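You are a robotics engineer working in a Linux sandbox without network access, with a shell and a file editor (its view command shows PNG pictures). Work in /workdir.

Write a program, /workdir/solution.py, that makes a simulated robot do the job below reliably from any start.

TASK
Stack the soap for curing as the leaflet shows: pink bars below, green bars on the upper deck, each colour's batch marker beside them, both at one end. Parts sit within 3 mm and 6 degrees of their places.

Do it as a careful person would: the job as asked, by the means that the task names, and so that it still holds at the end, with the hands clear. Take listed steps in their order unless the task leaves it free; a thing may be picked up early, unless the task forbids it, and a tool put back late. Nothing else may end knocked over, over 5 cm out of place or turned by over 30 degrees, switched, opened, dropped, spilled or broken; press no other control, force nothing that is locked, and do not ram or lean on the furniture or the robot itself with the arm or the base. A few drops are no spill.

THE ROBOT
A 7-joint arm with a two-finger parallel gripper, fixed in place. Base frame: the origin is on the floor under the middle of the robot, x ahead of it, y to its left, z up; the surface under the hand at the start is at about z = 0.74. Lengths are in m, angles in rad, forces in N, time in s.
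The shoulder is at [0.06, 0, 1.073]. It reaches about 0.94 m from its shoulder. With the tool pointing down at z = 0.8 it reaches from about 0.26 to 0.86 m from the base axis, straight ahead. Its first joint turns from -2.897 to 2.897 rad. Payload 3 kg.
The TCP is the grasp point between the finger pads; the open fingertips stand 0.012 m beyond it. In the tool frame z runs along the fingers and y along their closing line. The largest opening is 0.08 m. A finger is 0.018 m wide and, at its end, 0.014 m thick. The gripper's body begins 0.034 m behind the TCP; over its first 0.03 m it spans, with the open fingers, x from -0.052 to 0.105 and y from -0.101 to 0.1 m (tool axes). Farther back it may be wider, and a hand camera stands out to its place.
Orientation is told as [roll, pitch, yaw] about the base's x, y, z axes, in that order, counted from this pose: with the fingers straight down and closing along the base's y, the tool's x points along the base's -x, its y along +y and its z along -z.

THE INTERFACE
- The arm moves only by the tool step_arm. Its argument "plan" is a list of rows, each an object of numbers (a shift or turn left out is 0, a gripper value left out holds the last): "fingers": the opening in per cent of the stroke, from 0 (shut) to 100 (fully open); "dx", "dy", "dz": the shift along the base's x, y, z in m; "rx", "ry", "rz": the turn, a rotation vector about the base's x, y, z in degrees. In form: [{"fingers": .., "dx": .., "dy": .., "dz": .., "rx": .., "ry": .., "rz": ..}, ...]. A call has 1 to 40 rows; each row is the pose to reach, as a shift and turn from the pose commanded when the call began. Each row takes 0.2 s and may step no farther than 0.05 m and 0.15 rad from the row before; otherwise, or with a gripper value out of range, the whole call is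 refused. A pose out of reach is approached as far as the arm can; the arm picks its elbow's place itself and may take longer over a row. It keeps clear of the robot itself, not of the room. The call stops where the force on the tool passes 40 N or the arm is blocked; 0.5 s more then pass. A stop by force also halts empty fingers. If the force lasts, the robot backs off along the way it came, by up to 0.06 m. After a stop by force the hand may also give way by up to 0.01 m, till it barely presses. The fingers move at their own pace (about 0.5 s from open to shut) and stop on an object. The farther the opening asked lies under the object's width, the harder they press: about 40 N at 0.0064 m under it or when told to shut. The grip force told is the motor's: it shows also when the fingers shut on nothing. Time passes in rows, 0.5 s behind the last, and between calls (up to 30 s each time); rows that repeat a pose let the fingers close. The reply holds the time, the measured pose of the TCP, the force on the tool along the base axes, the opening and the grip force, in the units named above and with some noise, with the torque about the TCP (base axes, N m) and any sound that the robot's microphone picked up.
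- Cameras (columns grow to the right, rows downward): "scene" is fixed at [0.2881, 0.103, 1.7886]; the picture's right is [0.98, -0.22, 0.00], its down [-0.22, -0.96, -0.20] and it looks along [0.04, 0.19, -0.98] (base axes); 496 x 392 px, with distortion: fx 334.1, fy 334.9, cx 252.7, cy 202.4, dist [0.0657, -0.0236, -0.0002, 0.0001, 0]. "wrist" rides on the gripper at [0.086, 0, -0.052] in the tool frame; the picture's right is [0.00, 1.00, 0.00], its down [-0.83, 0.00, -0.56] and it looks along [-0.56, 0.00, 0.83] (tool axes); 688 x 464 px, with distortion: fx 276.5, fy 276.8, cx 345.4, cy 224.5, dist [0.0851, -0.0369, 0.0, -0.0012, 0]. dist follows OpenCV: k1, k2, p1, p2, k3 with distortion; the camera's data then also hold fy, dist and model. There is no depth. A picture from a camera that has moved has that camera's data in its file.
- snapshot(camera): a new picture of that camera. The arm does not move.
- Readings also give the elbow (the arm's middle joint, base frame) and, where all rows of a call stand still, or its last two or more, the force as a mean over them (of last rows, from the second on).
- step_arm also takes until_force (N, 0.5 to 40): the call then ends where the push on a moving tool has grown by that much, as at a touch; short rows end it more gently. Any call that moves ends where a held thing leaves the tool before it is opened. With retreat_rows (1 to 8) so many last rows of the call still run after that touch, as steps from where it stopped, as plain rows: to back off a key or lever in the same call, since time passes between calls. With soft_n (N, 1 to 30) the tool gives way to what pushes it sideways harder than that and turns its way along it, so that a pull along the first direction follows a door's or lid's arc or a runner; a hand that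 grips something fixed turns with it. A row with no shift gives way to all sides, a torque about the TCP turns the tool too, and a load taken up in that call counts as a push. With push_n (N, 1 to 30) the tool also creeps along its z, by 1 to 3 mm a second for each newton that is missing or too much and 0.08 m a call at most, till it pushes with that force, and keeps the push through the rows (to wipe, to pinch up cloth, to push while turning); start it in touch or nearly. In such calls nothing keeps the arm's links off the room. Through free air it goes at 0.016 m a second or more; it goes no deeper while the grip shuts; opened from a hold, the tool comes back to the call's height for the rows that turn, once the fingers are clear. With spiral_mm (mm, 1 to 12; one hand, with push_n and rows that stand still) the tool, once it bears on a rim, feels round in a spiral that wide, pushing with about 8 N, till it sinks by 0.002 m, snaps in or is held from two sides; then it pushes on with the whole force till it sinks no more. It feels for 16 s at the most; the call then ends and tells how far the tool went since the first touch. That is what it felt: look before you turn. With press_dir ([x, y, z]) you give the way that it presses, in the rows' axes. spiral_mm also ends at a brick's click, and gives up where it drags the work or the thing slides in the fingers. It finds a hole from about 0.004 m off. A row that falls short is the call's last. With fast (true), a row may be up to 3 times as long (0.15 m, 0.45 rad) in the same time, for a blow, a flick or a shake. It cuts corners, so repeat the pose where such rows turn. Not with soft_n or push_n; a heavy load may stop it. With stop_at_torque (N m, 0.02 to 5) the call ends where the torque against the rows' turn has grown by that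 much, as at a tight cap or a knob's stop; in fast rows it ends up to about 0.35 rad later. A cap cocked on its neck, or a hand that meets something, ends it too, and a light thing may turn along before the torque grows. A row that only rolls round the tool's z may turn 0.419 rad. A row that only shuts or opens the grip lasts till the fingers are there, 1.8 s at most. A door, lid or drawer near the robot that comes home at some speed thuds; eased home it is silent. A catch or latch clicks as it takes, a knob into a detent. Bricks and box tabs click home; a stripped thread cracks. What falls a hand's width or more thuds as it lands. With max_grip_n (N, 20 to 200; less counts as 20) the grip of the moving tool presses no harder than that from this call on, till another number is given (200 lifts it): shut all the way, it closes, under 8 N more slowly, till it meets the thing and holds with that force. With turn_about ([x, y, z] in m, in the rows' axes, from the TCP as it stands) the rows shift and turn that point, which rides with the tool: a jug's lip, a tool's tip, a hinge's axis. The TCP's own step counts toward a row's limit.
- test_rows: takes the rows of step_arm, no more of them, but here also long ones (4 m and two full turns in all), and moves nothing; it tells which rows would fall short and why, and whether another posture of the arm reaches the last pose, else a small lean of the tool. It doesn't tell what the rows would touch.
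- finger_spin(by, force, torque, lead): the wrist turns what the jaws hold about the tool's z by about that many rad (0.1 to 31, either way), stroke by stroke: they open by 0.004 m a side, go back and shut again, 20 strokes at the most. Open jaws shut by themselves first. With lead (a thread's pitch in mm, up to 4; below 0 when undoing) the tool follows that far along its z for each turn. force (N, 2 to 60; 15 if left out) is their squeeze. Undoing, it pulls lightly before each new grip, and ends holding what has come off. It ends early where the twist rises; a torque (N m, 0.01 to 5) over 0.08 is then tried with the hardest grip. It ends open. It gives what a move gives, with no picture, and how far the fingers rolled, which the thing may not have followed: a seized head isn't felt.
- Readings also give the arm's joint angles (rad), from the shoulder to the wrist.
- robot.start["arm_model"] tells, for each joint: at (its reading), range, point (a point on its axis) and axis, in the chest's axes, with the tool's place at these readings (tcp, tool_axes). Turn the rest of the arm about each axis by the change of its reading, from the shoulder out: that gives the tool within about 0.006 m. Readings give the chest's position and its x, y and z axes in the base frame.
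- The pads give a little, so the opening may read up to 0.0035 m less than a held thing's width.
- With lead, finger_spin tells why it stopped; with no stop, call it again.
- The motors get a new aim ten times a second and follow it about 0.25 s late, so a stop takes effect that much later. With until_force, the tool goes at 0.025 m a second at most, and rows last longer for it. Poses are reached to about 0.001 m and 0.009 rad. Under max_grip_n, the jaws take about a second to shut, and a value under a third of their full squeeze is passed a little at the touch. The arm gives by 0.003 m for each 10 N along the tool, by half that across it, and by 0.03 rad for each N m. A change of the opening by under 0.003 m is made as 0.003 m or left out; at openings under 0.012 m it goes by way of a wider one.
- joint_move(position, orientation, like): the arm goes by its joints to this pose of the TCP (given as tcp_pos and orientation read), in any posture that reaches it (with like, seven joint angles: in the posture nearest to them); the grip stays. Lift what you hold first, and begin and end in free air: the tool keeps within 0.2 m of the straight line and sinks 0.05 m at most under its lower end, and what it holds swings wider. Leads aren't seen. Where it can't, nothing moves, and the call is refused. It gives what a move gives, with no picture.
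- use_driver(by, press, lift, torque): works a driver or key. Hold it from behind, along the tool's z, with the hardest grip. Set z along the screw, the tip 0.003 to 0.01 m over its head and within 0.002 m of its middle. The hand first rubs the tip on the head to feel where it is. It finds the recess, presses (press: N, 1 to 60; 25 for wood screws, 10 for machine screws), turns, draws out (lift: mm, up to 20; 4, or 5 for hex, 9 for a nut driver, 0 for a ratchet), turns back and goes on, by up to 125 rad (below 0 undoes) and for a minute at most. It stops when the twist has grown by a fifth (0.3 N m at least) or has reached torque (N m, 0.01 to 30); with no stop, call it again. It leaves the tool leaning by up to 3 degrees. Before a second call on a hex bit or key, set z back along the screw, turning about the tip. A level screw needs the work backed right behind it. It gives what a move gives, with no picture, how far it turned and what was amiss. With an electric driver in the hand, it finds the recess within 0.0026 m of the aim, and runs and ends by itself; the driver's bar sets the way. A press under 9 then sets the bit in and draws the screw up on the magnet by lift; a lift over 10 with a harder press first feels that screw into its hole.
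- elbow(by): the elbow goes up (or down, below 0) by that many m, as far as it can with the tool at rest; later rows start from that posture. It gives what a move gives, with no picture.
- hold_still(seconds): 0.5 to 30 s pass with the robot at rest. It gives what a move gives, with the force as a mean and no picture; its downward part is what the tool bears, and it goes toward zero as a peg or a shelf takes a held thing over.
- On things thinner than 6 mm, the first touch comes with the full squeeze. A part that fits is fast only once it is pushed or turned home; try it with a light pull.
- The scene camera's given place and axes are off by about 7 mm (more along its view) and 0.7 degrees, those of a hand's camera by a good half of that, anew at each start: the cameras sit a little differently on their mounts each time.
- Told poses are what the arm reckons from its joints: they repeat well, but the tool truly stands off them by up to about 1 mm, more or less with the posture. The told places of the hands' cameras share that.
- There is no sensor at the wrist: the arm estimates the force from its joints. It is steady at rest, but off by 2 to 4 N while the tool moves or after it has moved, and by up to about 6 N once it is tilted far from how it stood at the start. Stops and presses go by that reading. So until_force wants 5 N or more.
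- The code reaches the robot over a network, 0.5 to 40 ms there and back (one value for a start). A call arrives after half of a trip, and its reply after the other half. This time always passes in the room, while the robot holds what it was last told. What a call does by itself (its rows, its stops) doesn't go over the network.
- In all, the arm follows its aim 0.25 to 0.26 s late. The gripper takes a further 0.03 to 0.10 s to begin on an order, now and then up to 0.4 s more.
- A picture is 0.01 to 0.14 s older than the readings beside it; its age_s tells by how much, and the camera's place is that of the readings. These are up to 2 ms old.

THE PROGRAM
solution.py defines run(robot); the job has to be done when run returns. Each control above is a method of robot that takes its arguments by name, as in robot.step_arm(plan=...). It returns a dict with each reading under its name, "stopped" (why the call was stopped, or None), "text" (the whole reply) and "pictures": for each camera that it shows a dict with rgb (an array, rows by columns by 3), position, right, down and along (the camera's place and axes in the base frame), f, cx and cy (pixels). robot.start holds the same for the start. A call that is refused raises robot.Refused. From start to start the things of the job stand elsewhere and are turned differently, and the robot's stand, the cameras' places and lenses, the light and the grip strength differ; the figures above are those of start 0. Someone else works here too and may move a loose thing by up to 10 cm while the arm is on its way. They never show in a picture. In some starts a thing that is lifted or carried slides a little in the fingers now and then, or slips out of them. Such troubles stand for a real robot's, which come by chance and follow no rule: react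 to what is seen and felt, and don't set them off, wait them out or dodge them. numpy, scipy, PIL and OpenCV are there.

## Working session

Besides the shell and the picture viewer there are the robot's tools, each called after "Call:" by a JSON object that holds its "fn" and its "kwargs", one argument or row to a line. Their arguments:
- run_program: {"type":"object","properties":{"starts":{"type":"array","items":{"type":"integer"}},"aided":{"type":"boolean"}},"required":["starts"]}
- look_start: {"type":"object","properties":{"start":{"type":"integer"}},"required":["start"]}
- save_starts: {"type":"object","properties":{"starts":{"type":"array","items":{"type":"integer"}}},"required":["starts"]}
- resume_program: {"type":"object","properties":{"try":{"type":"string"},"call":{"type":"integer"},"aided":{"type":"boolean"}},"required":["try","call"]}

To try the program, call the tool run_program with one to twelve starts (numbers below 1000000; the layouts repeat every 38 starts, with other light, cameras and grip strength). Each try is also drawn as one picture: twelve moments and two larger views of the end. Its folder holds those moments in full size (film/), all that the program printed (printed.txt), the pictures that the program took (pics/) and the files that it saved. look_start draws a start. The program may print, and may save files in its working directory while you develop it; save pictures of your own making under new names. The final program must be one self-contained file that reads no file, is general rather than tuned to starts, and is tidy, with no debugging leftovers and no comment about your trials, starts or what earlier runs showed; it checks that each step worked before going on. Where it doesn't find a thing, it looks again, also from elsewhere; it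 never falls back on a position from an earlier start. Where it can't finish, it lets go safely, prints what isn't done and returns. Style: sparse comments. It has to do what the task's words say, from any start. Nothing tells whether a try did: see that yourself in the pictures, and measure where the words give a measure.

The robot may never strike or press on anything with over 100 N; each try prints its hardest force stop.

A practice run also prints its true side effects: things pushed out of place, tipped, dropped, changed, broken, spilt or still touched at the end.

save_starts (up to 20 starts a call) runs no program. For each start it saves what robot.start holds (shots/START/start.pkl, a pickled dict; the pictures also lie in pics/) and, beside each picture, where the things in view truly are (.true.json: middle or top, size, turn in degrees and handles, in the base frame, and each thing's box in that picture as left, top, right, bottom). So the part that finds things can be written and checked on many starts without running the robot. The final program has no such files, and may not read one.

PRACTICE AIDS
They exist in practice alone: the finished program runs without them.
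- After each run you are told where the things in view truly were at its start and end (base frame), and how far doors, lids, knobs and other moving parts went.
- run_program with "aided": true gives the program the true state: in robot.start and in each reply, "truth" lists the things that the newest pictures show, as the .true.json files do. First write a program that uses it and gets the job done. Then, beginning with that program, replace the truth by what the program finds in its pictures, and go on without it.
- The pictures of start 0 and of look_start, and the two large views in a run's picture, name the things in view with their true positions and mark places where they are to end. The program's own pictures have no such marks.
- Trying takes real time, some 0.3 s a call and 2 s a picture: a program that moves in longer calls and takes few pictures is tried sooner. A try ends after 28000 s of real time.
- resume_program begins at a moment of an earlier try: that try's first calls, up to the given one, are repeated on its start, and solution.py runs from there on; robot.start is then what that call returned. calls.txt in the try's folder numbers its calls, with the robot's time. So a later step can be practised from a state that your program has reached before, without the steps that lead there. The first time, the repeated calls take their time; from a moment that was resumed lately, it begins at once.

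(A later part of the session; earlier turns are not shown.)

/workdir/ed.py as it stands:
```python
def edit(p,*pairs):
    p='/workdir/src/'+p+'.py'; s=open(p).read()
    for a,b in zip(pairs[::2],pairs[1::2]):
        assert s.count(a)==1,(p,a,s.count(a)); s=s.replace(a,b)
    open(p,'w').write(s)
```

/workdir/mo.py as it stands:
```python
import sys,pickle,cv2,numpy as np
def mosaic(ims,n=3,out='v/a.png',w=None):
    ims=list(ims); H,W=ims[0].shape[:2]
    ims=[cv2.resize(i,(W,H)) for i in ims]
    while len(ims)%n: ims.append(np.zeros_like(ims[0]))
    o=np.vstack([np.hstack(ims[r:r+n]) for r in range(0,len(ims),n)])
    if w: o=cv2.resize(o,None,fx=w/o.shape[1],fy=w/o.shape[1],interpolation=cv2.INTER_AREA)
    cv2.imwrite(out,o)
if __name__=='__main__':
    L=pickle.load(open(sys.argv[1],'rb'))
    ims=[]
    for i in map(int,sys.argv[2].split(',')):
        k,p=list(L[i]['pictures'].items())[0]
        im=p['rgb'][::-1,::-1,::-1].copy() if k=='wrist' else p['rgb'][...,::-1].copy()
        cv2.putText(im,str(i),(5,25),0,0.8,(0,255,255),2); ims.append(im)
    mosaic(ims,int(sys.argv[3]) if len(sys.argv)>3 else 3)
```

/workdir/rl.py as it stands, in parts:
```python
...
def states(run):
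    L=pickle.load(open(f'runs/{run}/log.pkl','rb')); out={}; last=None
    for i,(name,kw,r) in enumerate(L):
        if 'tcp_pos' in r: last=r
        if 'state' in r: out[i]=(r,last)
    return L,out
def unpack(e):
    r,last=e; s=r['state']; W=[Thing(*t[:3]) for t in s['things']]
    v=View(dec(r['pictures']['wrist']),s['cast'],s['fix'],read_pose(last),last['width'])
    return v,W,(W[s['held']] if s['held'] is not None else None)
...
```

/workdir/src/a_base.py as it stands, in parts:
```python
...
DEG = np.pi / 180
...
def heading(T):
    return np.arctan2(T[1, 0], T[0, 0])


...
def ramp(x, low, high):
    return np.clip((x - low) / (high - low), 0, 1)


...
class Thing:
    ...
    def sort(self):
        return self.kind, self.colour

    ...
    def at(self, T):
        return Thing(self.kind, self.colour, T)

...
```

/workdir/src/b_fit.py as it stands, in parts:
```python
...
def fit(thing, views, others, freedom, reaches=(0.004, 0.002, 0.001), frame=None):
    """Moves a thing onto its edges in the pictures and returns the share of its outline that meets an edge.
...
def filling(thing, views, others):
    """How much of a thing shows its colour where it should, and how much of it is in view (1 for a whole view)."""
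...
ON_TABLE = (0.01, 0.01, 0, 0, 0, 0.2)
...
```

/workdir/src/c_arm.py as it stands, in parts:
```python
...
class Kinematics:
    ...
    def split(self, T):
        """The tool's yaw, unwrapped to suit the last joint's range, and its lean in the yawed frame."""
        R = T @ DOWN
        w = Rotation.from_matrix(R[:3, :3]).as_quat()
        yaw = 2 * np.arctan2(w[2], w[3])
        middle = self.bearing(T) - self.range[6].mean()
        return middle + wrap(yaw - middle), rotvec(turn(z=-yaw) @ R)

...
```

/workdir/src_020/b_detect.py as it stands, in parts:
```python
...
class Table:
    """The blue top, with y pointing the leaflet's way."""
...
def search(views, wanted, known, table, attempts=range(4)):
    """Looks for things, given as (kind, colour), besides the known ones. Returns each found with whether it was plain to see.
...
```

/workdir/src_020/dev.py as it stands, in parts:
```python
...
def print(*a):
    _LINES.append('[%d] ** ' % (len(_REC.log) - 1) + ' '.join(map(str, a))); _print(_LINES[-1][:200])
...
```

```bash
cd /workdir; cat src/f_job.py src/dev.py
```

```text
# ---------------------------------------------------------------- the job

PARTS = ([("bar", "pink"), ("bar", "green")] * 6 + [("marker", "pink"), ("marker", "green")]
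         + [("post", "brown")] * 4 + [("holder", "wood")] * 2 + [("base", "wood"), ("deck", "wood")])
# A spot to look at (from the middle of the base's foot), the way to face in degrees, and the camera's height over it.
TABLE_VIEWS = [((-0.17, -0.13, 0), 90, 0.34), ((-0.31, -0.06, 0), 70, 0.34), ((-0.30, 0.11, 0), 90, 0.34),
               ((-0.02, -0.06, 0), 15, 0.27), ((0.02, -0.08, 0), 175, 0.27),
               ((0.30, 0.11, 0), 90, 0.34), ((0.31, -0.06, 0), 110, 0.34), ((0.17, -0.13, 0), 90, 0.34)]
STACK_VIEWS = [((0.08, -0.02, 0.14), 90, 0.22), ((-0.08, -0.02, 0.14), 90, 0.22)]
SNUG = (0.0002, 0.0002, 0.0002, 0.002, 0.002, 0.002)
PROBES = 0.0025 * np.array([(0, 0), (0, 0), (1, 0), (-1, 0), (0, 1), (0, -1), (2, 0), (-2, 0)])


class Job:
    def __init__(self, robot):
        self.robot, self.arm = robot, Arm(robot)
        self.kinematics = self.arm.kinematics
        picture = robot.start["pictures"]["wrist"]
        self.cast, self.fix = colour_cast(picture), np.eye(4)
        self.first = View(picture, self.cast, tool=self.arm.T, opening=self.arm.width)
        self.mount = inv(self.arm.T) @ self.first.told
        self.things, self.planner = [], None
        self.held = self.grasp = self.gripped = self.in_hand = None
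        self.begun, self.moves = False, 0
        self.setbacks, self.alarms, self.redone = Counter(), Counter(), Counter()

    # -- looking

    def look(self):
        if self.held:
            self.held.T = self.arm.T @ self.in_hand
        return View(self.robot.snapshot(camera="wrist")["pictures"]["wrist"], self.cast, self.fix, self.arm.T, self.arm.width)

    def others(self, *things):
        return [t for t in self.things if t not in things]

    def viewpoint(self, spot, yaw, height, pitch):
        """The tool pose at which the hand camera has a spot in the middle of its picture."""
        R = turn(z=yaw) @ turn(y=pitch) @ DOWN
        camera = R @ self.mount
        return shift(*(spot + camera[:3, 2] * height / camera[2, 2] - camera[:3, 3])) @ R

    def find_table(self):
        """Finds the racks, the leaflet and the table from high above."""
        picture = self.robot.start["pictures"]["scene"]
        scene = View(picture, colour_cast(picture))
        centre = table_centre([scene, self.first])
        self.arm.move(at_height(self.arm.T, max(1.13, self.arm.T[2, 3])))
        for swing in (0, 0.25, -0.25, 0.6, -0.6):
            ahead = self.arm.T[:3, 3] if centre is None else centre
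            yaw = self.kinematics.bearing(shift(*ahead)) + swing
            away = turn(z=yaw)[:3, 0]
            far = np.clip(norm((ahead - self.kinematics.shoulder)[:2]), 0.5, 0.7)
            spot = np.append((self.kinematics.shoulder + far * away)[:2], TABLE)
            self.arm.move(self.viewpoint(spot, yaw, 0.5, 12 * DEG), rest=1)
            view = self.look()
            racks = find_racks(view, spot, away)
            leaflet = racks and find_leaflet([view, scene], racks[0])
            if leaflet:
                self.things += [*racks, leaflet]
                self.planner = Planner(self.things, Table([view, scene], leaflet), self.kinematics)
                return view
        raise Failure("the rack and the leaflet aren't in sight")

    def visit(self, spot, yaw, height, pitches):
        """A picture of a spot from about this side and height, in a list that is empty if the hand can't go there."""
        self.keep_posture()
        space = self.planner.space(self.things, self.held)
        for rise, pitch in itertools.product((0, 0.06, 0.12), pitches):
            T = self.viewpoint(spot, yaw, height + rise, pitch * DEG)
            if space.reaches(T) and space.gaps(T, hand_boxes(0.08)).min() > 0.02 and (rows := self.route(T, 0.08)):
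                self.follow(rows, 0.08, OUT_OF_REACH)
                view = self.look()
                if self.held:
                    view.hide(self.held)
                return [view]
        return []

    def tour(self, stations, swing=0):
        """Pictures from the stations, turned round their spots by `swing` degrees."""
        base = self.planner.base.T @ shift(z=-BASE_HEIGHT)
        return [view for spot, yaw, height in stations
                for view in self.visit(apply(base, spot), heading(base) + (yaw + swing) * DEG, height, (12, 0, -12, -24))]

    def circle(self, thing):
        """Pictures of a thing from close by, from all sides."""
        middle = self.kinematics.bearing(thing.T)
        yaws = sorted(middle + wrap(heading(thing.T) + a * DEG - middle) for a in (0, 90, 180, 270))
        return [view for yaw in yaws for view in self.visit(thing.centre, yaw, 0.19, (0, -12, 12, -24, 24))]

    def examine(self, thing, views):
        close = self.circle(thing)
        self.things.remove(thing)
        views, others = close + views * (len(close) < 3), self.others(self.held)
        for found in search(views, [thing.sort], others, self.planner.table, (2,)):
            if found.kind == "bar":
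                found.T = right_way_up(found, views, others)
            log("examined", found, n=len(close), at=1000 * found.centre, z=found.T[2, :3])
            found.strayed = self.begun
            self.things.append(found)

    def find_anew(self, thing):
        self.examine(thing, [])
        if self.lost():
            raise Setback(f"the {thing} has gone astray")

    def first_survey(self):
        views, racks = [self.find_table()], self.things[:2]
        for swing in (0, 25, -25):
            views += self.tour(TABLE_VIEWS, swing)
            fix = calibrate(views, racks)
            if fix is not None:
                self.fix = fix
                leaflet = self.things[2]
                leaflet.T = (find_leaflet(views, racks[0]) or leaflet).T
                self.planner.table = Table(views, leaflet)
                return self.take_stock(views) or self.survey()
        raise Failure("the holes of the rack can't be made out")

    def survey(self):
        for swing in (0, 25, -25):
            if self.take_stock(self.tour(TABLE_VIEWS + STACK_VIEWS * self.planner.deck.done, swing)):
                return
        raise Failure("can't find the " + ", ".join(str(Thing(*sort, None)) for sort in self.lost()))

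    def lost(self):
        return list((Counter(PARTS) - Counter(t.sort for t in self.things)).elements())

    def take_stock(self, views):
        """Brings the known things up to date and searches for the rest. Returns whether all are known."""
        for thing in self.others(self.held):
            if thing.kind != "leaflet" and not self.planner.covered(thing):
                trial, others = thing.at(thing.T), self.others(thing, self.held)
                support = fit(trial, views, others, ON_TABLE)
                fill, seen = filling(trial, views, others)
                log("stock", thing, sup=support, fill=fill, seen=seen, moved=apart(trial.T, thing.T))
                distance, angle = apart(trial.T, thing.T)
                settled = thing.place or any(t.place and t.place.support is thing for t in self.things)
                unmoved = settled or support > 0.35 and fill > 0.7 and distance < 0.002 and angle < 2 * DEG
                if seen > 0.6 and (fill < 0.4 or not unmoved and not sure(thing, support)):
                    self.things.remove(thing)
                elif support > 0.5 and (distance > 0.005 or angle > 6 * DEG and thing.kind != "post") or not settled and thing is not self.planner.base:
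                    thing.T, thing.place = trial.T, None
                    self.settle(thing)
        doubtful = []
        for thing, plain in search(views, self.lost(), self.others(self.held), self.planner.table).items():
            if thing.kind in ("base", "deck"):
                self.find_again(thing)
            else:
                self.things.append(thing)
                doubtful += [thing] * (not plain or self.begun)
        for thing in doubtful:
            self.examine(thing, views)
        return not self.lost()

    def find_again(self, found):
        rack = getattr(self.planner, found.kind)
        turned = found.T @ turn(z=np.pi)
        rack.T, rack.place = min(found.T, turned, key=lambda T: apart(T, rack.T)[1]), None
        self.things.insert(0, rack)
        self.settle(rack)

    def check(self, view, spot):
        """Makes sure that the things round a spot are where they are thought to be, and no others."""
        if self.alarms[self.moves] >= 2:
            return
        for thing in self.others(self.held):
            if thing.kind != "leaflet" and not self.planner.covered(thing) and norm(thing.centre - spot) < 0.15 + thing.shape.radius:
                fill, seen = filling(thing, [view], self.others(thing))
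                if seen > 0.4 and fill < 0.25:
                    self.alarms[self.moves] += 1
                    raise Setback(f"the {thing} isn't where it was")
        if stray_area(view, self.things, spot) > 2.5e-4:
            self.alarms[self.moves] += 1
            raise Setback("something new is in the way")

    def locate(self, thing, view, margin):
        """Measures a thing's pose anew and takes it over if it fits better by the margin; what stands on it moves along."""
        same, moved, others = thing.at(thing.T), thing.at(thing.T), self.others(thing)
        kept = fit(same, [view], others, SNUG, (0.002, 0.001))
        best = refit(moved, [view], others, ON_TABLE, NUDGES)
        log("locate", thing, kept=kept, best=best, moved=apart(moved.T, thing.T))
        if max(kept, best) < (0.42 if thing.kind in ("marker", "post") else 0.3):
            raise Setback(f"the {thing} isn't where it was")
        if best > kept + margin:
            thing.T = moved.T
            self.settle(thing)

    def settle(self, support):
        for thing in self.things:
            if thing.place and thing.place.support is support:
                thing.T = support.T @ thing.pose
                self.settle(thing)

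    def watch_load(self):
        view, thing = self.look(), self.held
        thing.T, plain = find_slide(thing.at(view.tool @ self.gripped), view)
        self.in_hand, thing.awry = inv(view.tool) @ thing.T, not plain
        return view

    # -- moving

    def route(self, T, opening, low=False):
        space = self.planner.space(self.things, self.held)
        if not self.held:
            return space.route(self.arm.aim, T, max(opening, self.arm.width))
        carry = self.arm.aim, T, self.arm.width, (self.held.shape, self.in_hand)
        return low and space.low_route(*carry) or space.route(*carry)

    def follow(self, rows, opening=None, harmless=None):
        stopped = self.arm.follow(rows, None if self.held else opening)
        self.mind_load()
        if stopped not in (None, harmless):
            raise Setback(f"the arm stopped: {stopped}")

    def mind_load(self):
        if self.held and (self.arm.width < 0.006 or "left the tool" in (self.arm.reply["stopped"] or "")):
            thing, self.held = self.held, None
            self.things.remove(thing)
            raise Setback(f"the {thing} slipped out")

    def keep_posture(self):
        """Keeps the elbow up. An upper arm that has wound round is unwound high over the table."""
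        self.arm.lift_elbow()
        if self.arm.wound and not self.held:
            joints = np.array([self.kinematics.bearing(self.planner.table.T), -0.25, 0, 2.1, 0, 1.29, 0])
            rows = self.route(self.kinematics.forward(joints)[0], 0.08)
            log("unwind", None, rows=len(rows or ()), q=self.arm.reply["joint angles"])
            if rows and not self.arm.follow(rows):
                self.arm.take_posture(joints)
                log("unwound", None, q=self.arm.reply["joint angles"])

    def travel(self, T, opening=None):
        self.keep_posture()
        rows = self.route(T, opening, low=True)
        log("travel", self.held, rows=len(rows or ()), top=1000 * max(P[2, 3] for P in rows or [T]))
        stopped = rows and self.arm.follow(rows, None if self.held else opening)
        self.mind_load()
        distance, angle = apart(self.arm.T, T)
        if stopped or distance > 0.006 or angle > 0.04:
            self.planner.barred.append(T)
            raise Setback(f"the arm doesn't get there: {stopped or 'no free way'}")
        self.arm.lift_elbow()

    def rise(self, height):
        self.follow(self.kinematics.between(self.arm.aim, backed(self.arm.aim, height), 0.015))

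    def pick(self, move):
        thing, grasp = move.thing, move.grasp
        planned = thing.T @ grasp.before
        opening = self.planner.space(self.things, thing).rate(planned, grasp.span, thing)[1]
        hover = np.clip(thing.cloud[:, 2].max() + 0.045 - planned[2, 3], max(0.05, TABLE + 0.095 - planned[2, 3]), 0.08)
        self.travel(backed(planned, hover), opening)
        view = self.look()
        self.check(view, thing.centre)
        self.locate(thing, view, -0.05)
        T = thing.T @ grasp.before
        if apart(T, planned)[0] > 0.003 and not self.planner.space(self.things, thing).allows(move):
            raise Setback(f"the {thing} has shifted")
        if self.arm.move(backed(T, hover - 0.005), T, rest=1, until_force=10):
            self.planner.barred.append(T)
            self.rise(0.06)
            raise Setback(f"the hand met something on its way down to the {thing}")
        self.arm.grip(0)
        off = inv(self.arm.T) @ T
        log("grip", thing, width=1000 * self.arm.width, off=1000 * off[:3, 3], r=rotvec(off) / DEG, lean=np.arccos(-T[2, 2]) / DEG, at=1000 * grasp.after[:3, 3])
        if abs(self.arm.width - grasp.width) > 0.004:
            self.arm.grip(opening)
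            self.rise(0.06)
            raise Setback(f"the grip on the {thing} failed")
        self.held, self.grasp, thing.place = thing, grasp, None
        self.gripped = self.in_hand = shift(off[0, 3], 0, off[2, 3]) @ inv(grasp.after)
        self.rise(0.025)

    def push(self, move):
        thing = move.thing
        self.travel(backed(thing.T @ move.tool, 0.06), 0)
        view = self.look()
        self.check(view, thing.centre)
        T = thing.T @ move.tool
        if self.arm.move(backed(T, 0.04), T, rest=1, until_force=7):
            self.planner.barred.append(T)
            self.rise(0.06)
            raise Setback(f"the hand met something on its way down behind the {thing}")
        stopped = self.arm.move(shift(*move.way) @ T, until_force=10)
        thing.T = shift(*(self.arm.T - T)[:2, 3]) @ thing.T
        log("pushed", thing, stopped=bool(stopped), way=1000 * move.way, at=1000 * thing.centre, lean=np.arccos(-T[2, 2]) / DEG)
        self.moves += 1
        self.arm.move(shift(*(-RUN_UP * move.way / norm(move.way))) @ self.arm.aim)
        self.rise(0.06)
        self.find_anew(thing)

    def lower(self, move, offset):
        """Lowers the held thing till it touches, giving way sideways in a hole. Returns how far it is from its seat."""
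        depth = move.place.depth
        T = shift(*apply(turn(z=heading(self.arm.aim)), (*offset, 0))) @ move.goal @ inv(self.in_hand)
        above, lowest = shift(z=depth + 0.005) @ T, min(T[2, 3], (move.goal @ self.grasp.after)[2, 3]) - 0.004
        if move.thing.awry:
            above, lowest = at_height(T, max(above[2, 3], self.arm.aim[2, 3])), lowest - 0.004
        self.follow(self.kinematics.between(self.arm.aim, above, 0.01) + [above])
        off = inv(T) @ self.arm.T
        # A touch at speed would swivel a marker in the fingers.
        short, stride = np.inf, 0.0015 if move.thing.kind == "marker" else 0.0025 if move.thing.awry else 0.045
        for force in (8, 12, 12):
            touched = self.arm.move(at_height(T, lowest), stride=stride, until_force=force)
            self.mind_load()
            before, short = short, self.arm.T[2, 3] - T[2, 3]
            log("down", move.thing, off=1000 * off[:3, 3], r=rotvec(off) / DEG, touched=bool(touched), short=1000 * short, f=self.arm.reply["force"])
            if not 0.002 < short < min(depth - 0.001, before - 0.0006):
                break
            T = shift(*np.clip(2e-4 * np.array(self.arm.reply["force"][:2]), -0.002, 0.002)) @ at_height(self.arm.T, T[2, 3])
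        if abs(short) > 0.002 and depth:
            self.watch_load()
        return (self.arm.T @ self.in_hand)[2, 3] - move.goal[2, 3]

    def put(self, move):
        thing, place, planned = move.thing, move.place, self.in_hand
        self.travel(shift(z=place.depth + 0.032) @ move.goal @ inv(planned))
        view = None if thing.awry else self.watch_load()
        if not thing.awry:
            self.check(view, place.point)
            if place.depth and thing.kind != "deck":
                self.locate(place.support, view, 0.08)
        space = self.planner.space(self.things, thing)
        for count, offset in enumerate(PROBES, 1):
            opening = space.room(move.goal @ inv(self.in_hand), self.grasp.width, thing.at(move.goal), 0.001)[1]
            if opening is None or apart(planned, self.in_hand)[1] > 12 * DEG or thing.awry and place.depth and thing.kind == "bar":
                raise Misfit(f"the {thing} has turned in the fingers")
            short = self.lower(move, offset)
            if short < 0.0045 or not place.depth:
                break
            self.rise(0.006)
            if thing.awry and count > 1 or count == len(PROBES):
                self.rise(0.02)
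                thing.awry |= self.setbacks[self.moves] > 0
                raise (Misfit if thing.awry else Setback)(f"the {thing} doesn't go in")
        self.arm.grip(opening)
        thing.T, thing.place, thing.pose, self.held = move.goal, place, move.pose, None
        self.moves += 1
        self.rise(0.05)
        if not place.depth and thing.kind != "deck" and (thing.awry or abs(short) > 0.0045 or thing.kind != "bar"):
            return self.find_anew(thing)
        thing.awry = False
        self.inspect(thing)

    def inspect(self, thing):
        """Looks at a thing that was just put down; if it is off its place, it will be taken up again."""
        views, found, pegged = [self.look()], thing.at(thing.T), thing.kind in ("marker", "post")
        support = fit(found, views, self.others(thing), ON_TABLE)
        if support < (0.63 if pegged else 0.3):
            found.T = thing.T
            support = fit(found, self.circle(thing) or views, self.others(thing), ON_TABLE)
        distance, angle = apart(found.T, thing.T)
        log("put", thing, sup=support, d=1000 * (inv(thing.T) @ found.T)[:3, 3], r=rotvec(inv(thing.T) @ found.T) / DEG)
        if support < (0.45 if pegged else 0.3) or distance > 0.007:
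            self.things.remove(thing)
            raise Setback(f"the {thing} doesn't stand as it should")
        crooked = distance > 0.0027 and thing.kind == "bar" or angle > 3.5 * DEG and thing.kind == "marker"
        if not thing.done or crooked and self.redone[thing] < 2 and self.planner.direct(self.others(thing), found, [thing.place]):
            self.redone[thing] += thing.done
            thing.T, thing.place = found.T, None

    def holding(self):
        return self.held and self.grasp._replace(after=inv(self.in_hand))

    def put_aside(self):
        self.put(self.planner.aside(self.held, self.holding()))

    def recover(self):
        self.rise(max(0.01, TABLE + 0.13 - self.arm.T[2, 3]))
        if self.held and (self.setbacks[self.moves] > 1 or self.held.awry or self.held is self.planner.deck):
            self.held.awry |= self.setbacks[self.moves] > 3
            self.put_aside()
        self.survey()

    def let_go(self):
        """Puts down what the hand holds, on a spare place or else right below."""
        try:
            if self.held:
                self.put_aside()
        except (Failure, Setback):
            if self.held:
                self.arm.move(at_height(self.arm.aim, TABLE + 0.013), until_force=8)
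                self.arm.grip(self.arm.width + 0.006)
                self.arm.move(shift(z=0.08) @ self.arm.aim)

    def next_move(self):
        try:
            return self.planner.next_move(self.held, self.holding())
        except Failure:
            if not self.planner.barred:
                raise
            self.planner.barred.clear()
            return self.next_move()

    def work(self):
        self.first_survey()
        self.begun, unsure = True, False
        while self.moves < 70 and self.setbacks[self.moves] < 7:
            try:
                if unsure:
                    self.recover()
                    unsure = False
                if not any(self.planner.missing()):
                    for view in self.tour(STACK_VIEWS):
                        self.check(view, self.planner.deck.centre)
                    return
                move = self.next_move()
                if isinstance(move, Push):
                    self.push(move)
                    continue
                log("MOVE", move.thing, cost=move.cost, to=move.place.wants or getattr(move.place.support, "kind", "table"))
                if not self.held:
                    self.pick(move)
                self.put(move)
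            except Setback as setback:
                print(f"Setback: {setback}.")
                self.setbacks[self.moves] += 1
                unsure = unsure or not isinstance(setback, Misfit) or self.setbacks[self.moves] > 3
        raise Failure("too many setbacks")


def run(robot):
    job = Job(robot)
    try:
        job.work()
        print("The stack is complete.")
    except (Failure, Setback) as failure:
        job.let_go()
        print(f"Not finished: {failure}.")


# ---- development wrapper
import pickle as _pk, time as _tm
_LINES = []
DROP = {}
def _fmt(v):
    if isinstance(v, (float, np.floating)): return '%.2f' % v
    if isinstance(v, tuple) and len(v) == 2 and isinstance(v[0], float): return '%.1fmm/%.1f°' % (1000 * v[0], v[1] / DEG)
    if isinstance(v, (list, np.ndarray)): return '(' + ' '.join('%.1f' % x for x in v) + ')'
    return str(v)
def log(tag, thing, **kw):
    _LINES.append('[%d] %s %s ' % (len(_REC.log) - 1, tag, thing) + ' '.join(k + '=' + _fmt(v) for k, v in kw.items()))
_print = print
def print(*a):
    _LINES.append('[%d] ** ' % (len(_REC.log) - 1) + ' '.join(map(str, a))); _print(_LINES[-1][:200])
class _Rec:
    def __init__(s, robot):
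        s._r = robot; s.start = robot.start; s.Refused = robot.Refused; s.log = [('start', {}, s._slim(robot.start))]; s.job = None
    def _slim(s, r):
        r = dict(r); r['pictures'] = {k: {a: (cv2.imencode('.png', b)[1] if a == 'rgb' else b) for a, b in p.items()} for k, p in r.get('pictures', {}).items()}
        return r
    def _drop(s, kw):
        j, plan = s.job, kw['plan']
        if 'rng' not in s.__dict__: s.rng = np.random.default_rng(int(1e4 * abs(s.start['pictures']['wrist']['f'])))
        if not j.held or len(plan) < 6 or 'until_force' in kw or s.rng.random() > DROP.get(j.held.kind, 0): return None
        k = s.rng.integers(1, len(plan) - 1); rows = [dict(r) for r in plan[:k + 2]]
        for r in rows[k:]: r['fingers'] = min(100, (j.arm.width + 0.004) / 0.0008)
        r = s._r.step_arm(plan=rows); print('DROP', j.held, 'row', k, 'of', len(plan), np.round(r['tcp_pos'], 3))
        s._r.hold_still(seconds=0.5)
        r = s._r.step_arm(plan=[{'fingers': 0}]); r['stopped'] = 'the held thing left the tool' if r['width'] < 0.005 else 'dev'
        return r
    def __getattr__(s, name):
        def call(**kw):
            r = s._drop(kw) if name == 'step_arm' and DROP else None
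            r = r or getattr(s._r, name)(**kw); s.log.append((name, kw, s._slim(r))); j = s.job
            if name == 'snapshot' and j:
                s.log[-1][2]['state'] = dict(things=[(t.kind, t.colour, t.T.copy(), t.done) for t in j.things], moves=j.moves, held=j.things.index(j.held) if j.held else None,
                                             fix=j.fix, cast=j.cast, table=j.planner.table.T if j.planner else None)
            if r.get('stopped') and 'as much as was asked' not in r['stopped']: print('STOP', r['stopped'])
            for k in r:
                if 'sound' in k or 'hear' in k: _LINES.append('[%d] SOUND %s' % (len(s.log) - 1, r[k]))
            return r
        return call
_init = Job.__init__
def _new_init(self, robot):
    _init(self, robot); robot.job = self
Job.__init__ = _new_init
_run = run
def run(robot):
    global _REC
    _REC = rec = _Rec(robot); t0 = _tm.time()
    try: _run(rec)
    finally:
        _pk.dump(rec.log, open('log.pkl', 'wb')); open('log.txt', 'w').write('\n'.join(_LINES) + '\n')
        _print('%d calls, %d pictures, %.0f s, cpu %.0f s' % (len(rec.log), sum(e[0] == 'snapshot' for e in rec.log), _tm.time() - t0, _tm.process_time()))
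```

```bash
cd /workdir; cat t67.py; echo ------; cat t68.py; echo -----; cat rl.py; cat t52.py; cat runs/024_start160/log.txt | head -60; cat runs/024_start160/printed.txt
```

```text
from rl import *
from mo import mosaic
L,S=states('024_start160'); ims=[]
fix=S[72][0]['state']['fix']; W=[Thing(*t[:3]) for t in S[72][0]['state']['things']]
print([(str(t),np.round(t.centre[:2],3).tolist()) for t in W if t.sort==('bar','pink')], S[72][0]['state']['cast'])
for i in (5,7,18):
    S[i][0]['state']['fix']=fix; v,_,_=unpack(S[i]); ims.append(draw(v,W)); 
for i in (5,7,18):
    v,_,_=unpack(S[i]); ims.append(np.dstack([v.like['white'],v.like['green'],v.like['pink']])[::-1,::-1].__mul__(255).astype(np.uint8))
mosaic(ims,3)
------
from rl import *
L,S=states('024_start160'); fix=S[72][0]['state']['fix']
for name,T in (('pink',shift(0.043,0.595,TABLE)@turn(z=120*DEG)),('green',shift(0.088,0.555,TABLE)@turn(z=135*DEG))):
  for i in (5,7,24,41):
    S[i][0]['state']['fix']=fix; v,_,_=unpack(S[i]); P=apply(T,[(0,y,0.0655) for y in (-.04,-.02,0,.02,.04)]); uv=v.project(P)
    print(name,i,sample(v.smooth,uv).astype(int).tolist(),sample(v.like[name],uv).round(1))
v,_,_=unpack(S[7]); print(v.smooth[464-1-350,688-1-295],v.smooth[464-1-310,688-1-290], v.smooth[464-1-450,688-1-495])
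-----
# replay helpers
import sys,time
from dl import *
globals().update(code('a_base','b_find','b_fit','b_detect','c_arm'))
def states(run):
    L=pickle.load(open(f'runs/{run}/log.pkl','rb')); out={}; last=None
    for i,(name,kw,r) in enumerate(L):
        if 'tcp_pos' in r: last=r
        if 'state' in r: out[i]=(r,last)
    return L,out
def unpack(e):
    r,last=e; s=r['state']; W=[Thing(*t[:3]) for t in s['things']]
    v=View(dec(r['pictures']['wrist']),s['cast'],s['fix'],read_pose(last),last['width'])
    return v,W,(W[s['held']] if s['held'] is not None else None)
def draw(view,things,col=(0,255,255),k=1,only=None):
    im=cv2.resize(view.rgb[...,::-1],None,fx=k,fy=k,interpolation=cv2.INTER_CUBIC)
    for t in only or things:
        p=t.shape.outline(apply(inv(t.T),view.eye))[0]; w=apply(t.T,p); w=w[view.sees(w,things)]
        for u,v in (view.project(w)+0.5)*k-0.5: im[int(np.clip(round(v),0,im.shape[0]-1)),int(np.clip(round(u),0,im.shape[1]-1))]=col
    return im[::-1,::-1].copy()
if __name__=='__main__':
    from mo import mosaic
    L,S=states(sys.argv[1]); ims=[]
    for i in map(int,sys.argv[2].split(',')):
        v,W,h=unpack(S[i]); im=draw(v,W); cv2.putText(im,str(i),(5,25),0,0.8,(0,255,255),2); ims.append(im)
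    mosaic(ims,int(sys.argv[3]) if len(sys.argv)>3 else 2)
from sim import *
from rl import states
def revive(run,k=None):
    L,S=states(run); k=k or max(S); s=S[k][0]['state']; W=[Thing(*t[:3]) for t in s['things']]; table=Table.__new__(Table); table.T=s['table']
    A=shift(*apply(table.T,(0,-0.1,0.33)))@turn(z=heading(table.T)+np.pi/2)@DOWN
    j=Dry(W,table,L[0][2],A)
    for t,e in zip(W,s['things']):
        if e[3]: t.place,t.pose=min(((p,q) for ps in j.planner.steps for p in ps if p.wants==t.sort for q in p.poses),key=lambda a:sum(apart(a[0].support.T@a[1],t.T)*np.array([1,0.01])))
        t.strayed=not t.upright
    return j
if __name__=='__main__':
  for run in sys.argv[1:]:
    j=revive(run); G['print']=lambda *a:j.out.append('!'+a[0][:30]); t0=time.time()
    try: j.work()
    except Failure as e: j.out.append('FAIL '+str(e))
    print(run,time.time()-t0,' '.join(j.out))
[20] stock base sup=0.79 fill=0.92 seen=7.59 moved=0.1mm/0.0°
[20] stock deck sup=0.73 fill=0.77 seen=6.75 moved=0.2mm/0.0°
[20] offer pink bar at=(151.8 501.9 773.7) z=(0.0 0.0 1.0) score=0.44 sup=0.30 fill=0.51 seen=3.59
[20] offer pink bar at=(60.8 574.8 773.7) z=(0.0 0.0 1.0) score=0.43 sup=0.37 fill=0.44 seen=2.01
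[20] offer pink bar at=(42.4 598.1 753.0) z=(-1.0 0.0 0.0) score=0.43 sup=0.13 fill=0.62 seen=2.33
[20] offer pink bar at=(554.0 182.4 773.7) z=(0.0 0.0 1.0) score=0.41 sup=0.31 fill=0.34 seen=2.39
[20] offer pink bar at=(62.6 601.7 753.0) z=(-1.0 0.0 0.0) score=0.29 sup=0.08 fill=0.55 seen=2.13
[20] offer pink bar at=(151.8 501.9 773.7) z=(0.0 0.0 1.0) score=0.44 sup=0.30 fill=0.51 seen=3.59
[20] offer pink bar at=(60.8 574.8 773.7) z=(0.0 0.0 1.0) score=0.43 sup=0.37 fill=0.44 seen=2.01
[20] offer pink bar at=(42.4 598.1 753.0) z=(-1.0 0.0 0.0) score=0.43 sup=0.13 fill=0.62 seen=2.33
[20] offer pink bar at=(554.0 182.4 773.7) z=(0.0 0.0 1.0) score=0.41 sup=0.31 fill=0.34 seen=2.39
[20] offer pink bar at=(62.6 601.7 753.0) z=(-1.0 0.0 0.0) score=0.29 sup=0.08 fill=0.55 seen=2.13
[20] offer pink bar at=(151.8 501.9 773.7) z=(0.0 0.0 1.0) score=0.44 sup=0.30 fill=0.51 seen=3.59
[20] offer pink bar at=(60.8 574.8 773.7) z=(0.0 0.0 1.0) score=0.43 sup=0.37 fill=0.44 seen=2.01
[20] offer pink bar at=(42.4 598.1 753.0) z=(-1.0 0.0 0.0) score=0.43 sup=0.13 fill=0.62 seen=2.33
[20] offer pink bar at=(554.0 182.4 773.7) z=(0.0 0.0 1.0) score=0.41 sup=0.31 fill=0.34 seen=2.39
[20] offer pink bar at=(62.6 601.7 753.0) z=(-1.0 0.0 0.0) score=0.29 sup=0.08 fill=0.55 seen=2.13
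[37] stock base sup=0.80 fill=0.93 seen=6.63 moved=0.1mm/0.1°
[37] stock deck sup=0.73 fill=0.79 seen=5.73 moved=0.2mm/0.0°
[37] stock pink bar sup=0.79 fill=0.99 seen=2.06 moved=0.2mm/0.1°
[37] stock post sup=0.89 fill=0.90 seen=4.79 moved=0.1mm/0.2°
[37] stock pink bar sup=0.78 fill=0.99 seen=2.90 moved=0.3mm/0.2°
[37] stock pink bar sup=0.75 fill=0.99 seen=5.11 moved=0.2mm/0.2°
[37] stock post sup=0.94 fill=0.90 seen=4.06 moved=0.1mm/8.6°
[37] stock post sup=0.91 fill=0.88 seen=5.41 moved=0.1mm/7.7°
[37] stock pink bar sup=0.80 fill=0.97 seen=3.09 moved=0.2mm/0.0°
[37] stock post sup=0.90 fill=0.78 seen=3.61 moved=0.6mm/0.5°
[37] stock green marker sup=0.87 fill=0.93 seen=3.03 moved=0.2mm/0.3°
[37] stock pink bar sup=0.73 fill=0.97 seen=2.00 moved=0.1mm/0.1°
[37] stock green bar sup=0.73 fill=0.89 seen=5.09 moved=0.1mm/0.1°
[37] stock holder sup=0.70 fill=0.89 seen=4.28 moved=0.1mm/0.0°
[37] stock holder sup=0.72 fill=0.91 seen=3.88 moved=2.0mm/0.0°
[37] stock green bar sup=0.75 fill=0.87 seen=2.86 moved=0.1mm/0.1°
[37] stock green bar sup=0.68 fill=0.85 seen=3.31 moved=0.2mm/0.2°
[37] stock green bar sup=0.59 fill=0.88 seen=1.67 moved=0.2mm/0.2°
[37] stock pink marker sup=0.82 fill=0.79 seen=2.39 moved=1.3mm/0.4°
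[37] stock green bar sup=0.68 fill=0.77 seen=2.65 moved=0.5mm/0.2°
[37] stock green bar sup=0.56 fill=0.48 seen=2.00 moved=0.3mm/0.2°
[37] offer pink bar at=(446.0 616.9 784.0) z=(0.0 1.0 0.0) score=0.57 sup=0.09 fill=0.13 seen=4.49
[37] offer pink bar at=(56.6 576.7 773.7) z=(0.0 0.0 1.0) score=0.25 sup=0.18 fill=0.37 seen=1.71
[37] offer pink bar at=(446.0 616.9 784.0) z=(0.0 1.0 0.0) score=0.57 sup=0.09 fill=0.13 seen=4.49
[37] offer pink bar at=(56.6 576.7 773.7) z=(0.0 0.0 1.0) score=0.25 sup=0.18 fill=0.37 seen=1.71
[37] offer pink bar at=(446.0 616.9 784.0) z=(0.0 1.0 0.0) score=0.57 sup=0.09 fill=0.13 seen=4.49
[37] offer pink bar at=(56.6 576.7 773.7) z=(0.0 0.0 1.0) score=0.25 sup=0.18 fill=0.37 seen=1.71
[54] stock base sup=0.82 fill=0.94 seen=6.01 moved=0.2mm/0.0°
[54] stock deck sup=0.72 fill=0.79 seen=5.59 moved=0.3mm/0.0°
[54] stock pink bar sup=0.79 fill=0.99 seen=2.45 moved=0.2mm/0.3°
[54] stock post sup=0.89 fill=0.92 seen=3.49 moved=0.3mm/0.7°
[54] stock pink bar sup=0.68 fill=0.97 seen=4.51 moved=0.3mm/0.3°
[54] stock pink bar sup=0.69 fill=0.99 seen=4.19 moved=0.2mm/0.3°
[54] stock post sup=0.92 fill=0.87 seen=3.14 moved=0.3mm/1.9°
[54] stock post sup=0.88 fill=0.85 seen=3.67 moved=0.5mm/3.1°
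[54] stock pink bar sup=0.74 fill=0.95 seen=3.44 moved=0.7mm/0.1°
[54] stock post sup=0.92 fill=0.89 seen=2.88 moved=0.3mm/0.0°
[54] stock green marker sup=0.77 fill=0.89 seen=3.77 moved=0.1mm/0.3°
[54] stock pink bar sup=0.73 fill=0.95 seen=2.93 moved=0.6mm/0.1°
[54] stock green bar sup=0.64 fill=0.89 seen=5.23 moved=0.1mm/0.2°
[54] stock holder sup=0.73 fill=0.88 seen=3.21 moved=0.2mm/0.2°
[54] stock holder sup=0.72 fill=0.89 seen=2.96 moved=1.3mm/0.0°
[54] stock green bar sup=0.72 fill=0.90 seen=3.10 moved=0.2mm/0.0°
[72] ** Not finished: can't find the pink bar.
73 calls, 33 pictures, 265 s, cpu 68 s
```

```bash
cd /workdir; export OMP_NUM_THREADS=1 OPENBLAS_NUM_THREADS=1; cat dl.py mo.py; python t67.py; python t68.py
```

```text
# dev helpers: load logs
import pickle, cv2, numpy as np, json, glob, os
def dec(p):
    p=dict(p); 
    if p['rgb'].ndim<3 or p['rgb'].shape[-1]!=3: p['rgb']=cv2.imdecode(p['rgb'],1)
    return p
def load(path):
    L=pickle.load(open(path+'/log.pkl','rb')); out=[]; last=None
    for i,(name,kw,r) in enumerate(L):
        if 'tcp_pos' in r: last=r
        for k,p in r.get('pictures',{}).items():
            out.append((i,k,dec(p),last))
    return L,out
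def truth(n):
    out={}
    for f in sorted(glob.glob(f'shots/{n}/pics/*.true.json')):
        for t in json.load(open(f))['things']: out[tuple(t['centre'])]=t
    return list(out.values())
def code(*names):
    g={'log':lambda *a,**k:None}
    for n in names: exec(compile(open(f'/workdir/src/{n}.py').read(),f'src/{n}.py','exec'),g)
    return g
import sys,pickle,cv2,numpy as np
def mosaic(ims,n=3,out='v/a.png',w=None):
    ims=list(ims); H,W=ims[0].shape[:2]
    ims=[cv2.resize(i,(W,H)) for i in ims]
    while len(ims)%n: ims.append(np.zeros_like(ims[0]))
    o=np.vstack([np.hstack(ims[r:r+n]) for r in range(0,len(ims),n)])
    if w: o=cv2.resize(o,None,fx=w/o.shape[1],fy=w/o.shape[1],interpolation=cv2.INTER_AREA)
    cv2.imwrite(out,o)
if __name__=='__main__':
    L=pickle.load(open(sys.argv[1],'rb'))
    ims=[]
    for i in map(int,sys.argv[2].split(',')):
        k,p=list(L[i]['pictures'].items())[0]
        im=p['rgb'][::-1,::-1,::-1].copy() if k=='wrist' else p['rgb'][...,::-1].copy()
        cv2.putText(im,str(i),(5,25),0,0.8,(0,255,255),2); ims.append(im)
    mosaic(ims,int(sys.argv[3]) if len(sys.argv)>3 else 3)
[('pink bar', [0.58, 0.173]), ('pink bar', [0.135, 0.521]), ('pink bar', [0.541, 0.3]), ('pink bar', [0.176, 0.634]), ('pink bar', [0.462, 0.167])] [ 0.04193354 -0.06556368]
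pink 5 [[255, 232, 250], [255, 245, 255], [255, 255, 254], [253, 253, 253], [255, 255, 255]] [1.  0.2 0.  0.  0. ]
pink 7 [[255, 234, 246], [253, 244, 254], [254, 253, 254], [255, 254, 255], [254, 253, 253]] [1.  0.1 0.  0.  0. ]
pink 24 [[255, 254, 254], [253, 254, 254], [255, 255, 255], [255, 255, 255], [255, 255, 254]] [0. 0. 0. 0. 0.]
pink 41 [[255, 238, 252], [255, 255, 255], [254, 255, 255], [255, 255, 255], [255, 254, 254]] [1. 0. 0. 0. 0.]
green 5 [[217, 255, 219], [215, 254, 216], [223, 255, 224], [238, 253, 240], [249, 255, 251]] [1. 1. 1. 1. 0.]
green 7 [[186, 241, 187], [221, 255, 222], [235, 254, 235], [243, 254, 245], [255, 254, 255]] [1.  1.  1.  0.6 0. ]
green 24 [[229, 254, 231], [255, 254, 254], [254, 255, 254], [254, 254, 253], [254, 253, 253]] [1. 0. 0. 0. 0.]
green 41 [[172, 221, 172], [231, 255, 232], [255, 255, 255], [255, 254, 254], [254, 253, 253]] [1. 1. 0. 0. 0.]
[202 212 236] [161 177 215] [86 85 86]
```

View /workdir/v/a.png

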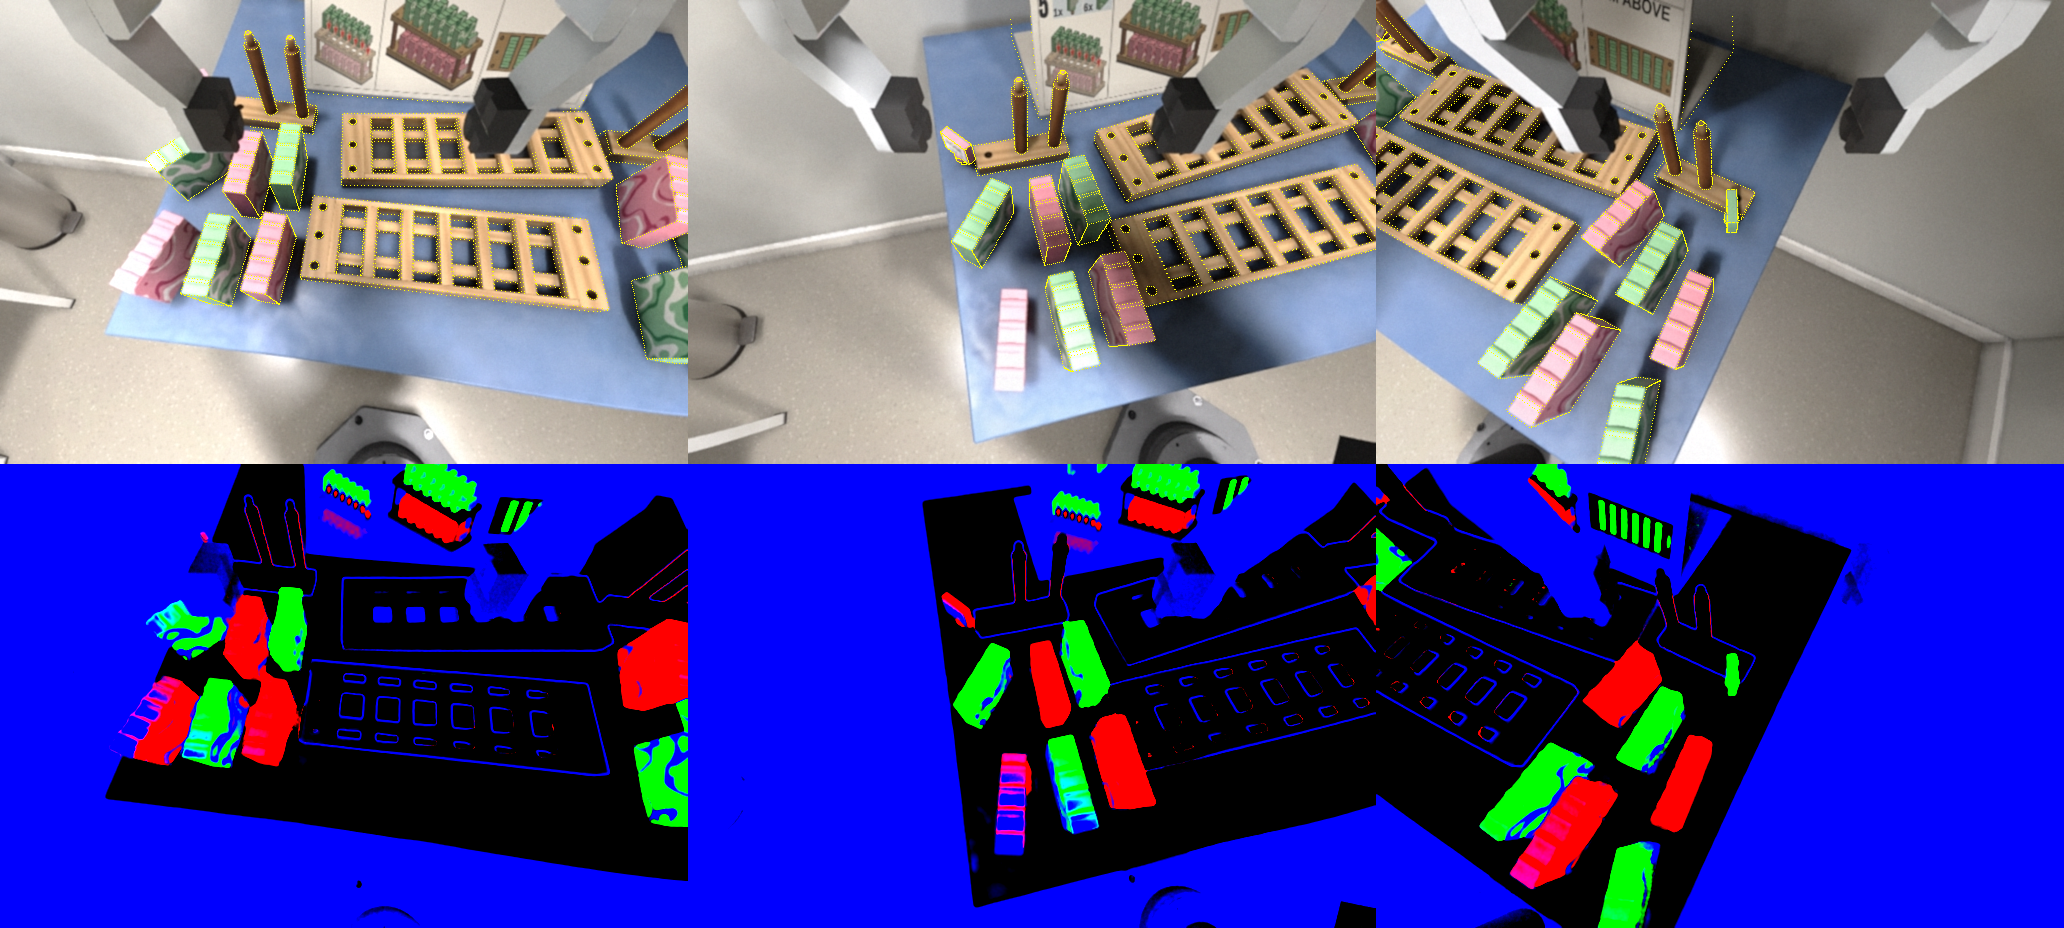

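```bash
cd /workdir; export OMP_NUM_THREADS=1 OPENBLAS_NUM_THREADS=1; cp -r src src_024; cat > /tmp/e.py <<'EOF'
from ed import edit
edit('a_base', '''        self.like["white"] = ramp(''', '''        coloured = np.max([self.like[name] for name in ("pink", "green", "wood")], 0)
        self.like["glare"] = ramp(np.sort(self.smooth)[..., 1].astype(np.float32), 232, 246) * (1 - coloured)
        self.like["white"] = ramp(''',
'''        also = {"marker": {"white": 0.7}, "post": {"wood": 0.3, "dark": 0.5}}.get(thing.kind, {})
''', '''        also = {"marker": {"white": 0.7}, "post": {"wood": 0.3, "dark": 0.5}}.get(thing.kind, {})
        also["glare"] = 0 if thing.colour in ("blue", "brown") else 0.8
''')
EOF
PYTHONPATH=. python /tmp/e.py; cat > t69.py <<'EOF'
from rl import *
import rl
run=sys.argv[1]; L,S=states(run); ks=[int(k) for k in sys.argv[2].split(',')]; last=max(S) if len(sys.argv)<4 else int(sys.argv[3])
st=S[last][0]['state']; views=[]
for i in ks:
    S[i][0]['state']['fix']=st['fix']; views.append(unpack(S[i])[0])
W=[Thing(*t[:3]) for t in st['things']][:3]; table=Table.__new__(Table); table.T=st['table']
PARTS = ([("bar", "pink"), ("bar", "green")] * 6 + [("marker", "pink"), ("marker", "green")]+ [("post", "brown")] * 4 + [("holder", "wood")] * 2)
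t0=time.time(); F=search(views,PARTS,W,table); print(len(F),time.time()-t0)
for t,p in F.items():
    o=[x for x in W+list(F) if x is not t]
    print(t,p,np.round(t.centre*1000),round(heading(t.T)/DEG),'%.2f'%fit(t.at(t.T),views,o,ON_TABLE),np.round(filling(t,views,o),2))
EOF
python t69.py 024_start160 3,5,7,9,11,14,16,18,20 | grep -v post;  python t69.py 024_start160 22,24,26,28,30,33,35,37 2>&1| grep bar
```

```text
20 5.257799863815308
pink bar True [135. 521. 774.] 133 0.85 [0.99 3.85]
pink bar True [579. 172. 774.] 141 0.87 [0.98 2.98]
pink bar True [540. 300. 774.] 127 0.81 [0.99 6.1 ]
pink bar True [175. 633. 774.] 135 0.80 [0.96 4.02]
pink bar True [463. 167. 774.] 135 0.77 [0.94 2.93]
green marker True [666. 278. 766.] 163 0.78 [0.89 4.04]
green bar True [222. 612. 774.] 138 0.73 [0.9  6.03]
pink bar True [ 43. 595. 774.] 120 0.80 [0.89 2.98]
holder True [260. 729. 748.] 135 0.72 [0.87 4.97]
green bar True [441. 210. 774.] 132 0.70 [0.86 4.59]
green bar True [561. 235. 774.] 136 0.74 [0.83 3.79]
holder True [647. 341. 748.] 135 0.68 [0.9  4.81]
green bar True [504.  90. 774.] 155 0.66 [0.88 2.25]
green bar True [133. 694. 774.] 97 0.67 [0.84 3.67]
green bar True [ 88. 555. 774.] 135 0.71 [0.77 2.99]
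pink marker True [205. 788. 766.] -7 0.77 [0.81 3.44]
```

```bash
cd /workdir; ls shots | tr '\n' ' '; ls runs | tr '\n' ' ' | sed 's/_start/:/g'
```

```text
0 1 10 11 12 13 14 15 16 17 18 19 2 3 4 5 6 7 8 9 002:4 003:4 004:4 005:4 006:4 007:0 007:10 007:13 007:14 007:17 007:18 007:2 007:3 007:5 007:6 007:7 007:9 008:6 009:2 010:0 010:10 010:2 010:9 011:39 011:42 011:46 011:49 011:50 011:53 011:54 011:57 012:42 013:42 013:44 013:46 013:49 013:50 013:53 013:54 013:57 014:40 014:43 014:46 014:47 014:49 014:53 014:54 014:57 015:38 015:39 015:41 015:45 015:48 015:52 016:76 016:77 016:79 016:80 016:82 016:83 016:86 016:88 017:82 018:82 019:82 020:114 020:117 020:119 020:123 020:124 020:130 020:82 020:86 021:86 022:86 023:130 024:152 024:153 024:154 024:155 024:156 024:157 024:158 024:159 024:160 024:161 024:162 024:163 
```

Call:
{"fn": "save_starts", "kwargs": {
  "starts": [190,191,192,193,194,195,196,197,198,199,200,201,202,203,204,205,206,207,208,209]
}}

```text
shots/190: start.pkl, pics/000_scene.true.json, pics/000_wrist.true.json
shots/191: start.pkl, pics/000_scene.true.json, pics/000_wrist.true.json
shots/192: start.pkl, pics/000_scene.true.json, pics/000_wrist.true.json
shots/193: start.pkl, pics/000_scene.true.json, pics/000_wrist.true.json
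shots/194: start.pkl, pics/000_scene.true.json, pics/000_wrist.true.json
shots/195: start.pkl, pics/000_scene.true.json, pics/000_wrist.true.json
shots/196: start.pkl, pics/000_scene.true.json, pics/000_wrist.true.json
shots/197: start.pkl, pics/000_scene.true.json, pics/000_wrist.true.json
shots/198: start.pkl, pics/000_scene.true.json, pics/000_wrist.true.json
shots/199: start.pkl, pics/000_scene.true.json, pics/000_wrist.true.json
shots/200: start.pkl, pics/000_scene.true.json, pics/000_wrist.true.json
shots/201: start.pkl, pics/000_scene.true.json, pics/000_wrist.true.json
shots/202: start.pkl, pics/000_scene.true.json, pics/000_wrist.true.json
shots/203: start.pkl, pics/000_scene.true.json, pics/000_wrist.true.json
shots/204: start.pkl, pics/000_scene.true.json, pics/000_wrist.true.json
shots/205: start.pkl, pics/000_scene.true.json, pics/000_wrist.true.json
shots/206: start.pkl, pics/000_scene.true.json, pics/000_wrist.true.json
shots/207: start.pkl, pics/000_scene.true.json, pics/000_wrist.true.json
shots/208: start.pkl, pics/000_scene.true.json, pics/000_wrist.true.json
shots/209: start.pkl, pics/000_scene.true.json, pics/000_wrist.true.json
```

Call:
{"fn": "save_starts", "kwargs": {
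  "starts": [228,229,230,231,232,233,234,235,236,237,238,239,240,241,242,243,244,245,246,247]
}}

```text
shots/228: start.pkl, pics/000_scene.true.json, pics/000_wrist.true.json
shots/229: start.pkl, pics/000_scene.true.json, pics/000_wrist.true.json
shots/230: start.pkl, pics/000_scene.true.json, pics/000_wrist.true.json
shots/231: start.pkl, pics/000_scene.true.json, pics/000_wrist.true.json
shots/232: start.pkl, pics/000_scene.true.json, pics/000_wrist.true.json
shots/233: start.pkl, pics/000_scene.true.json, pics/000_wrist.true.json
shots/234: start.pkl, pics/000_scene.true.json, pics/000_wrist.true.json
shots/235: start.pkl, pics/000_scene.true.json, pics/000_wrist.true.json
shots/236: start.pkl, pics/000_scene.true.json, pics/000_wrist.true.json
shots/237: start.pkl, pics/000_scene.true.json, pics/000_wrist.true.json
shots/238: start.pkl, pics/000_scene.true.json, pics/000_wrist.true.json
shots/239: start.pkl, pics/000_scene.true.json, pics/000_wrist.true.json
shots/240: start.pkl, pics/000_scene.true.json, pics/000_wrist.true.json
shots/241: start.pkl, pics/000_scene.true.json, pics/000_wrist.true.json
shots/242: start.pkl, pics/000_scene.true.json, pics/000_wrist.true.json
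shots/243: start.pkl, pics/000_scene.true.json, pics/000_wrist.true.json
shots/244: start.pkl, pics/000_scene.true.json, pics/000_wrist.true.json
shots/245: start.pkl, pics/000_scene.true.json, pics/000_wrist.true.json
shots/246: start.pkl, pics/000_scene.true.json, pics/000_wrist.true.json
shots/247: start.pkl, pics/000_scene.true.json, pics/000_wrist.true.json
```

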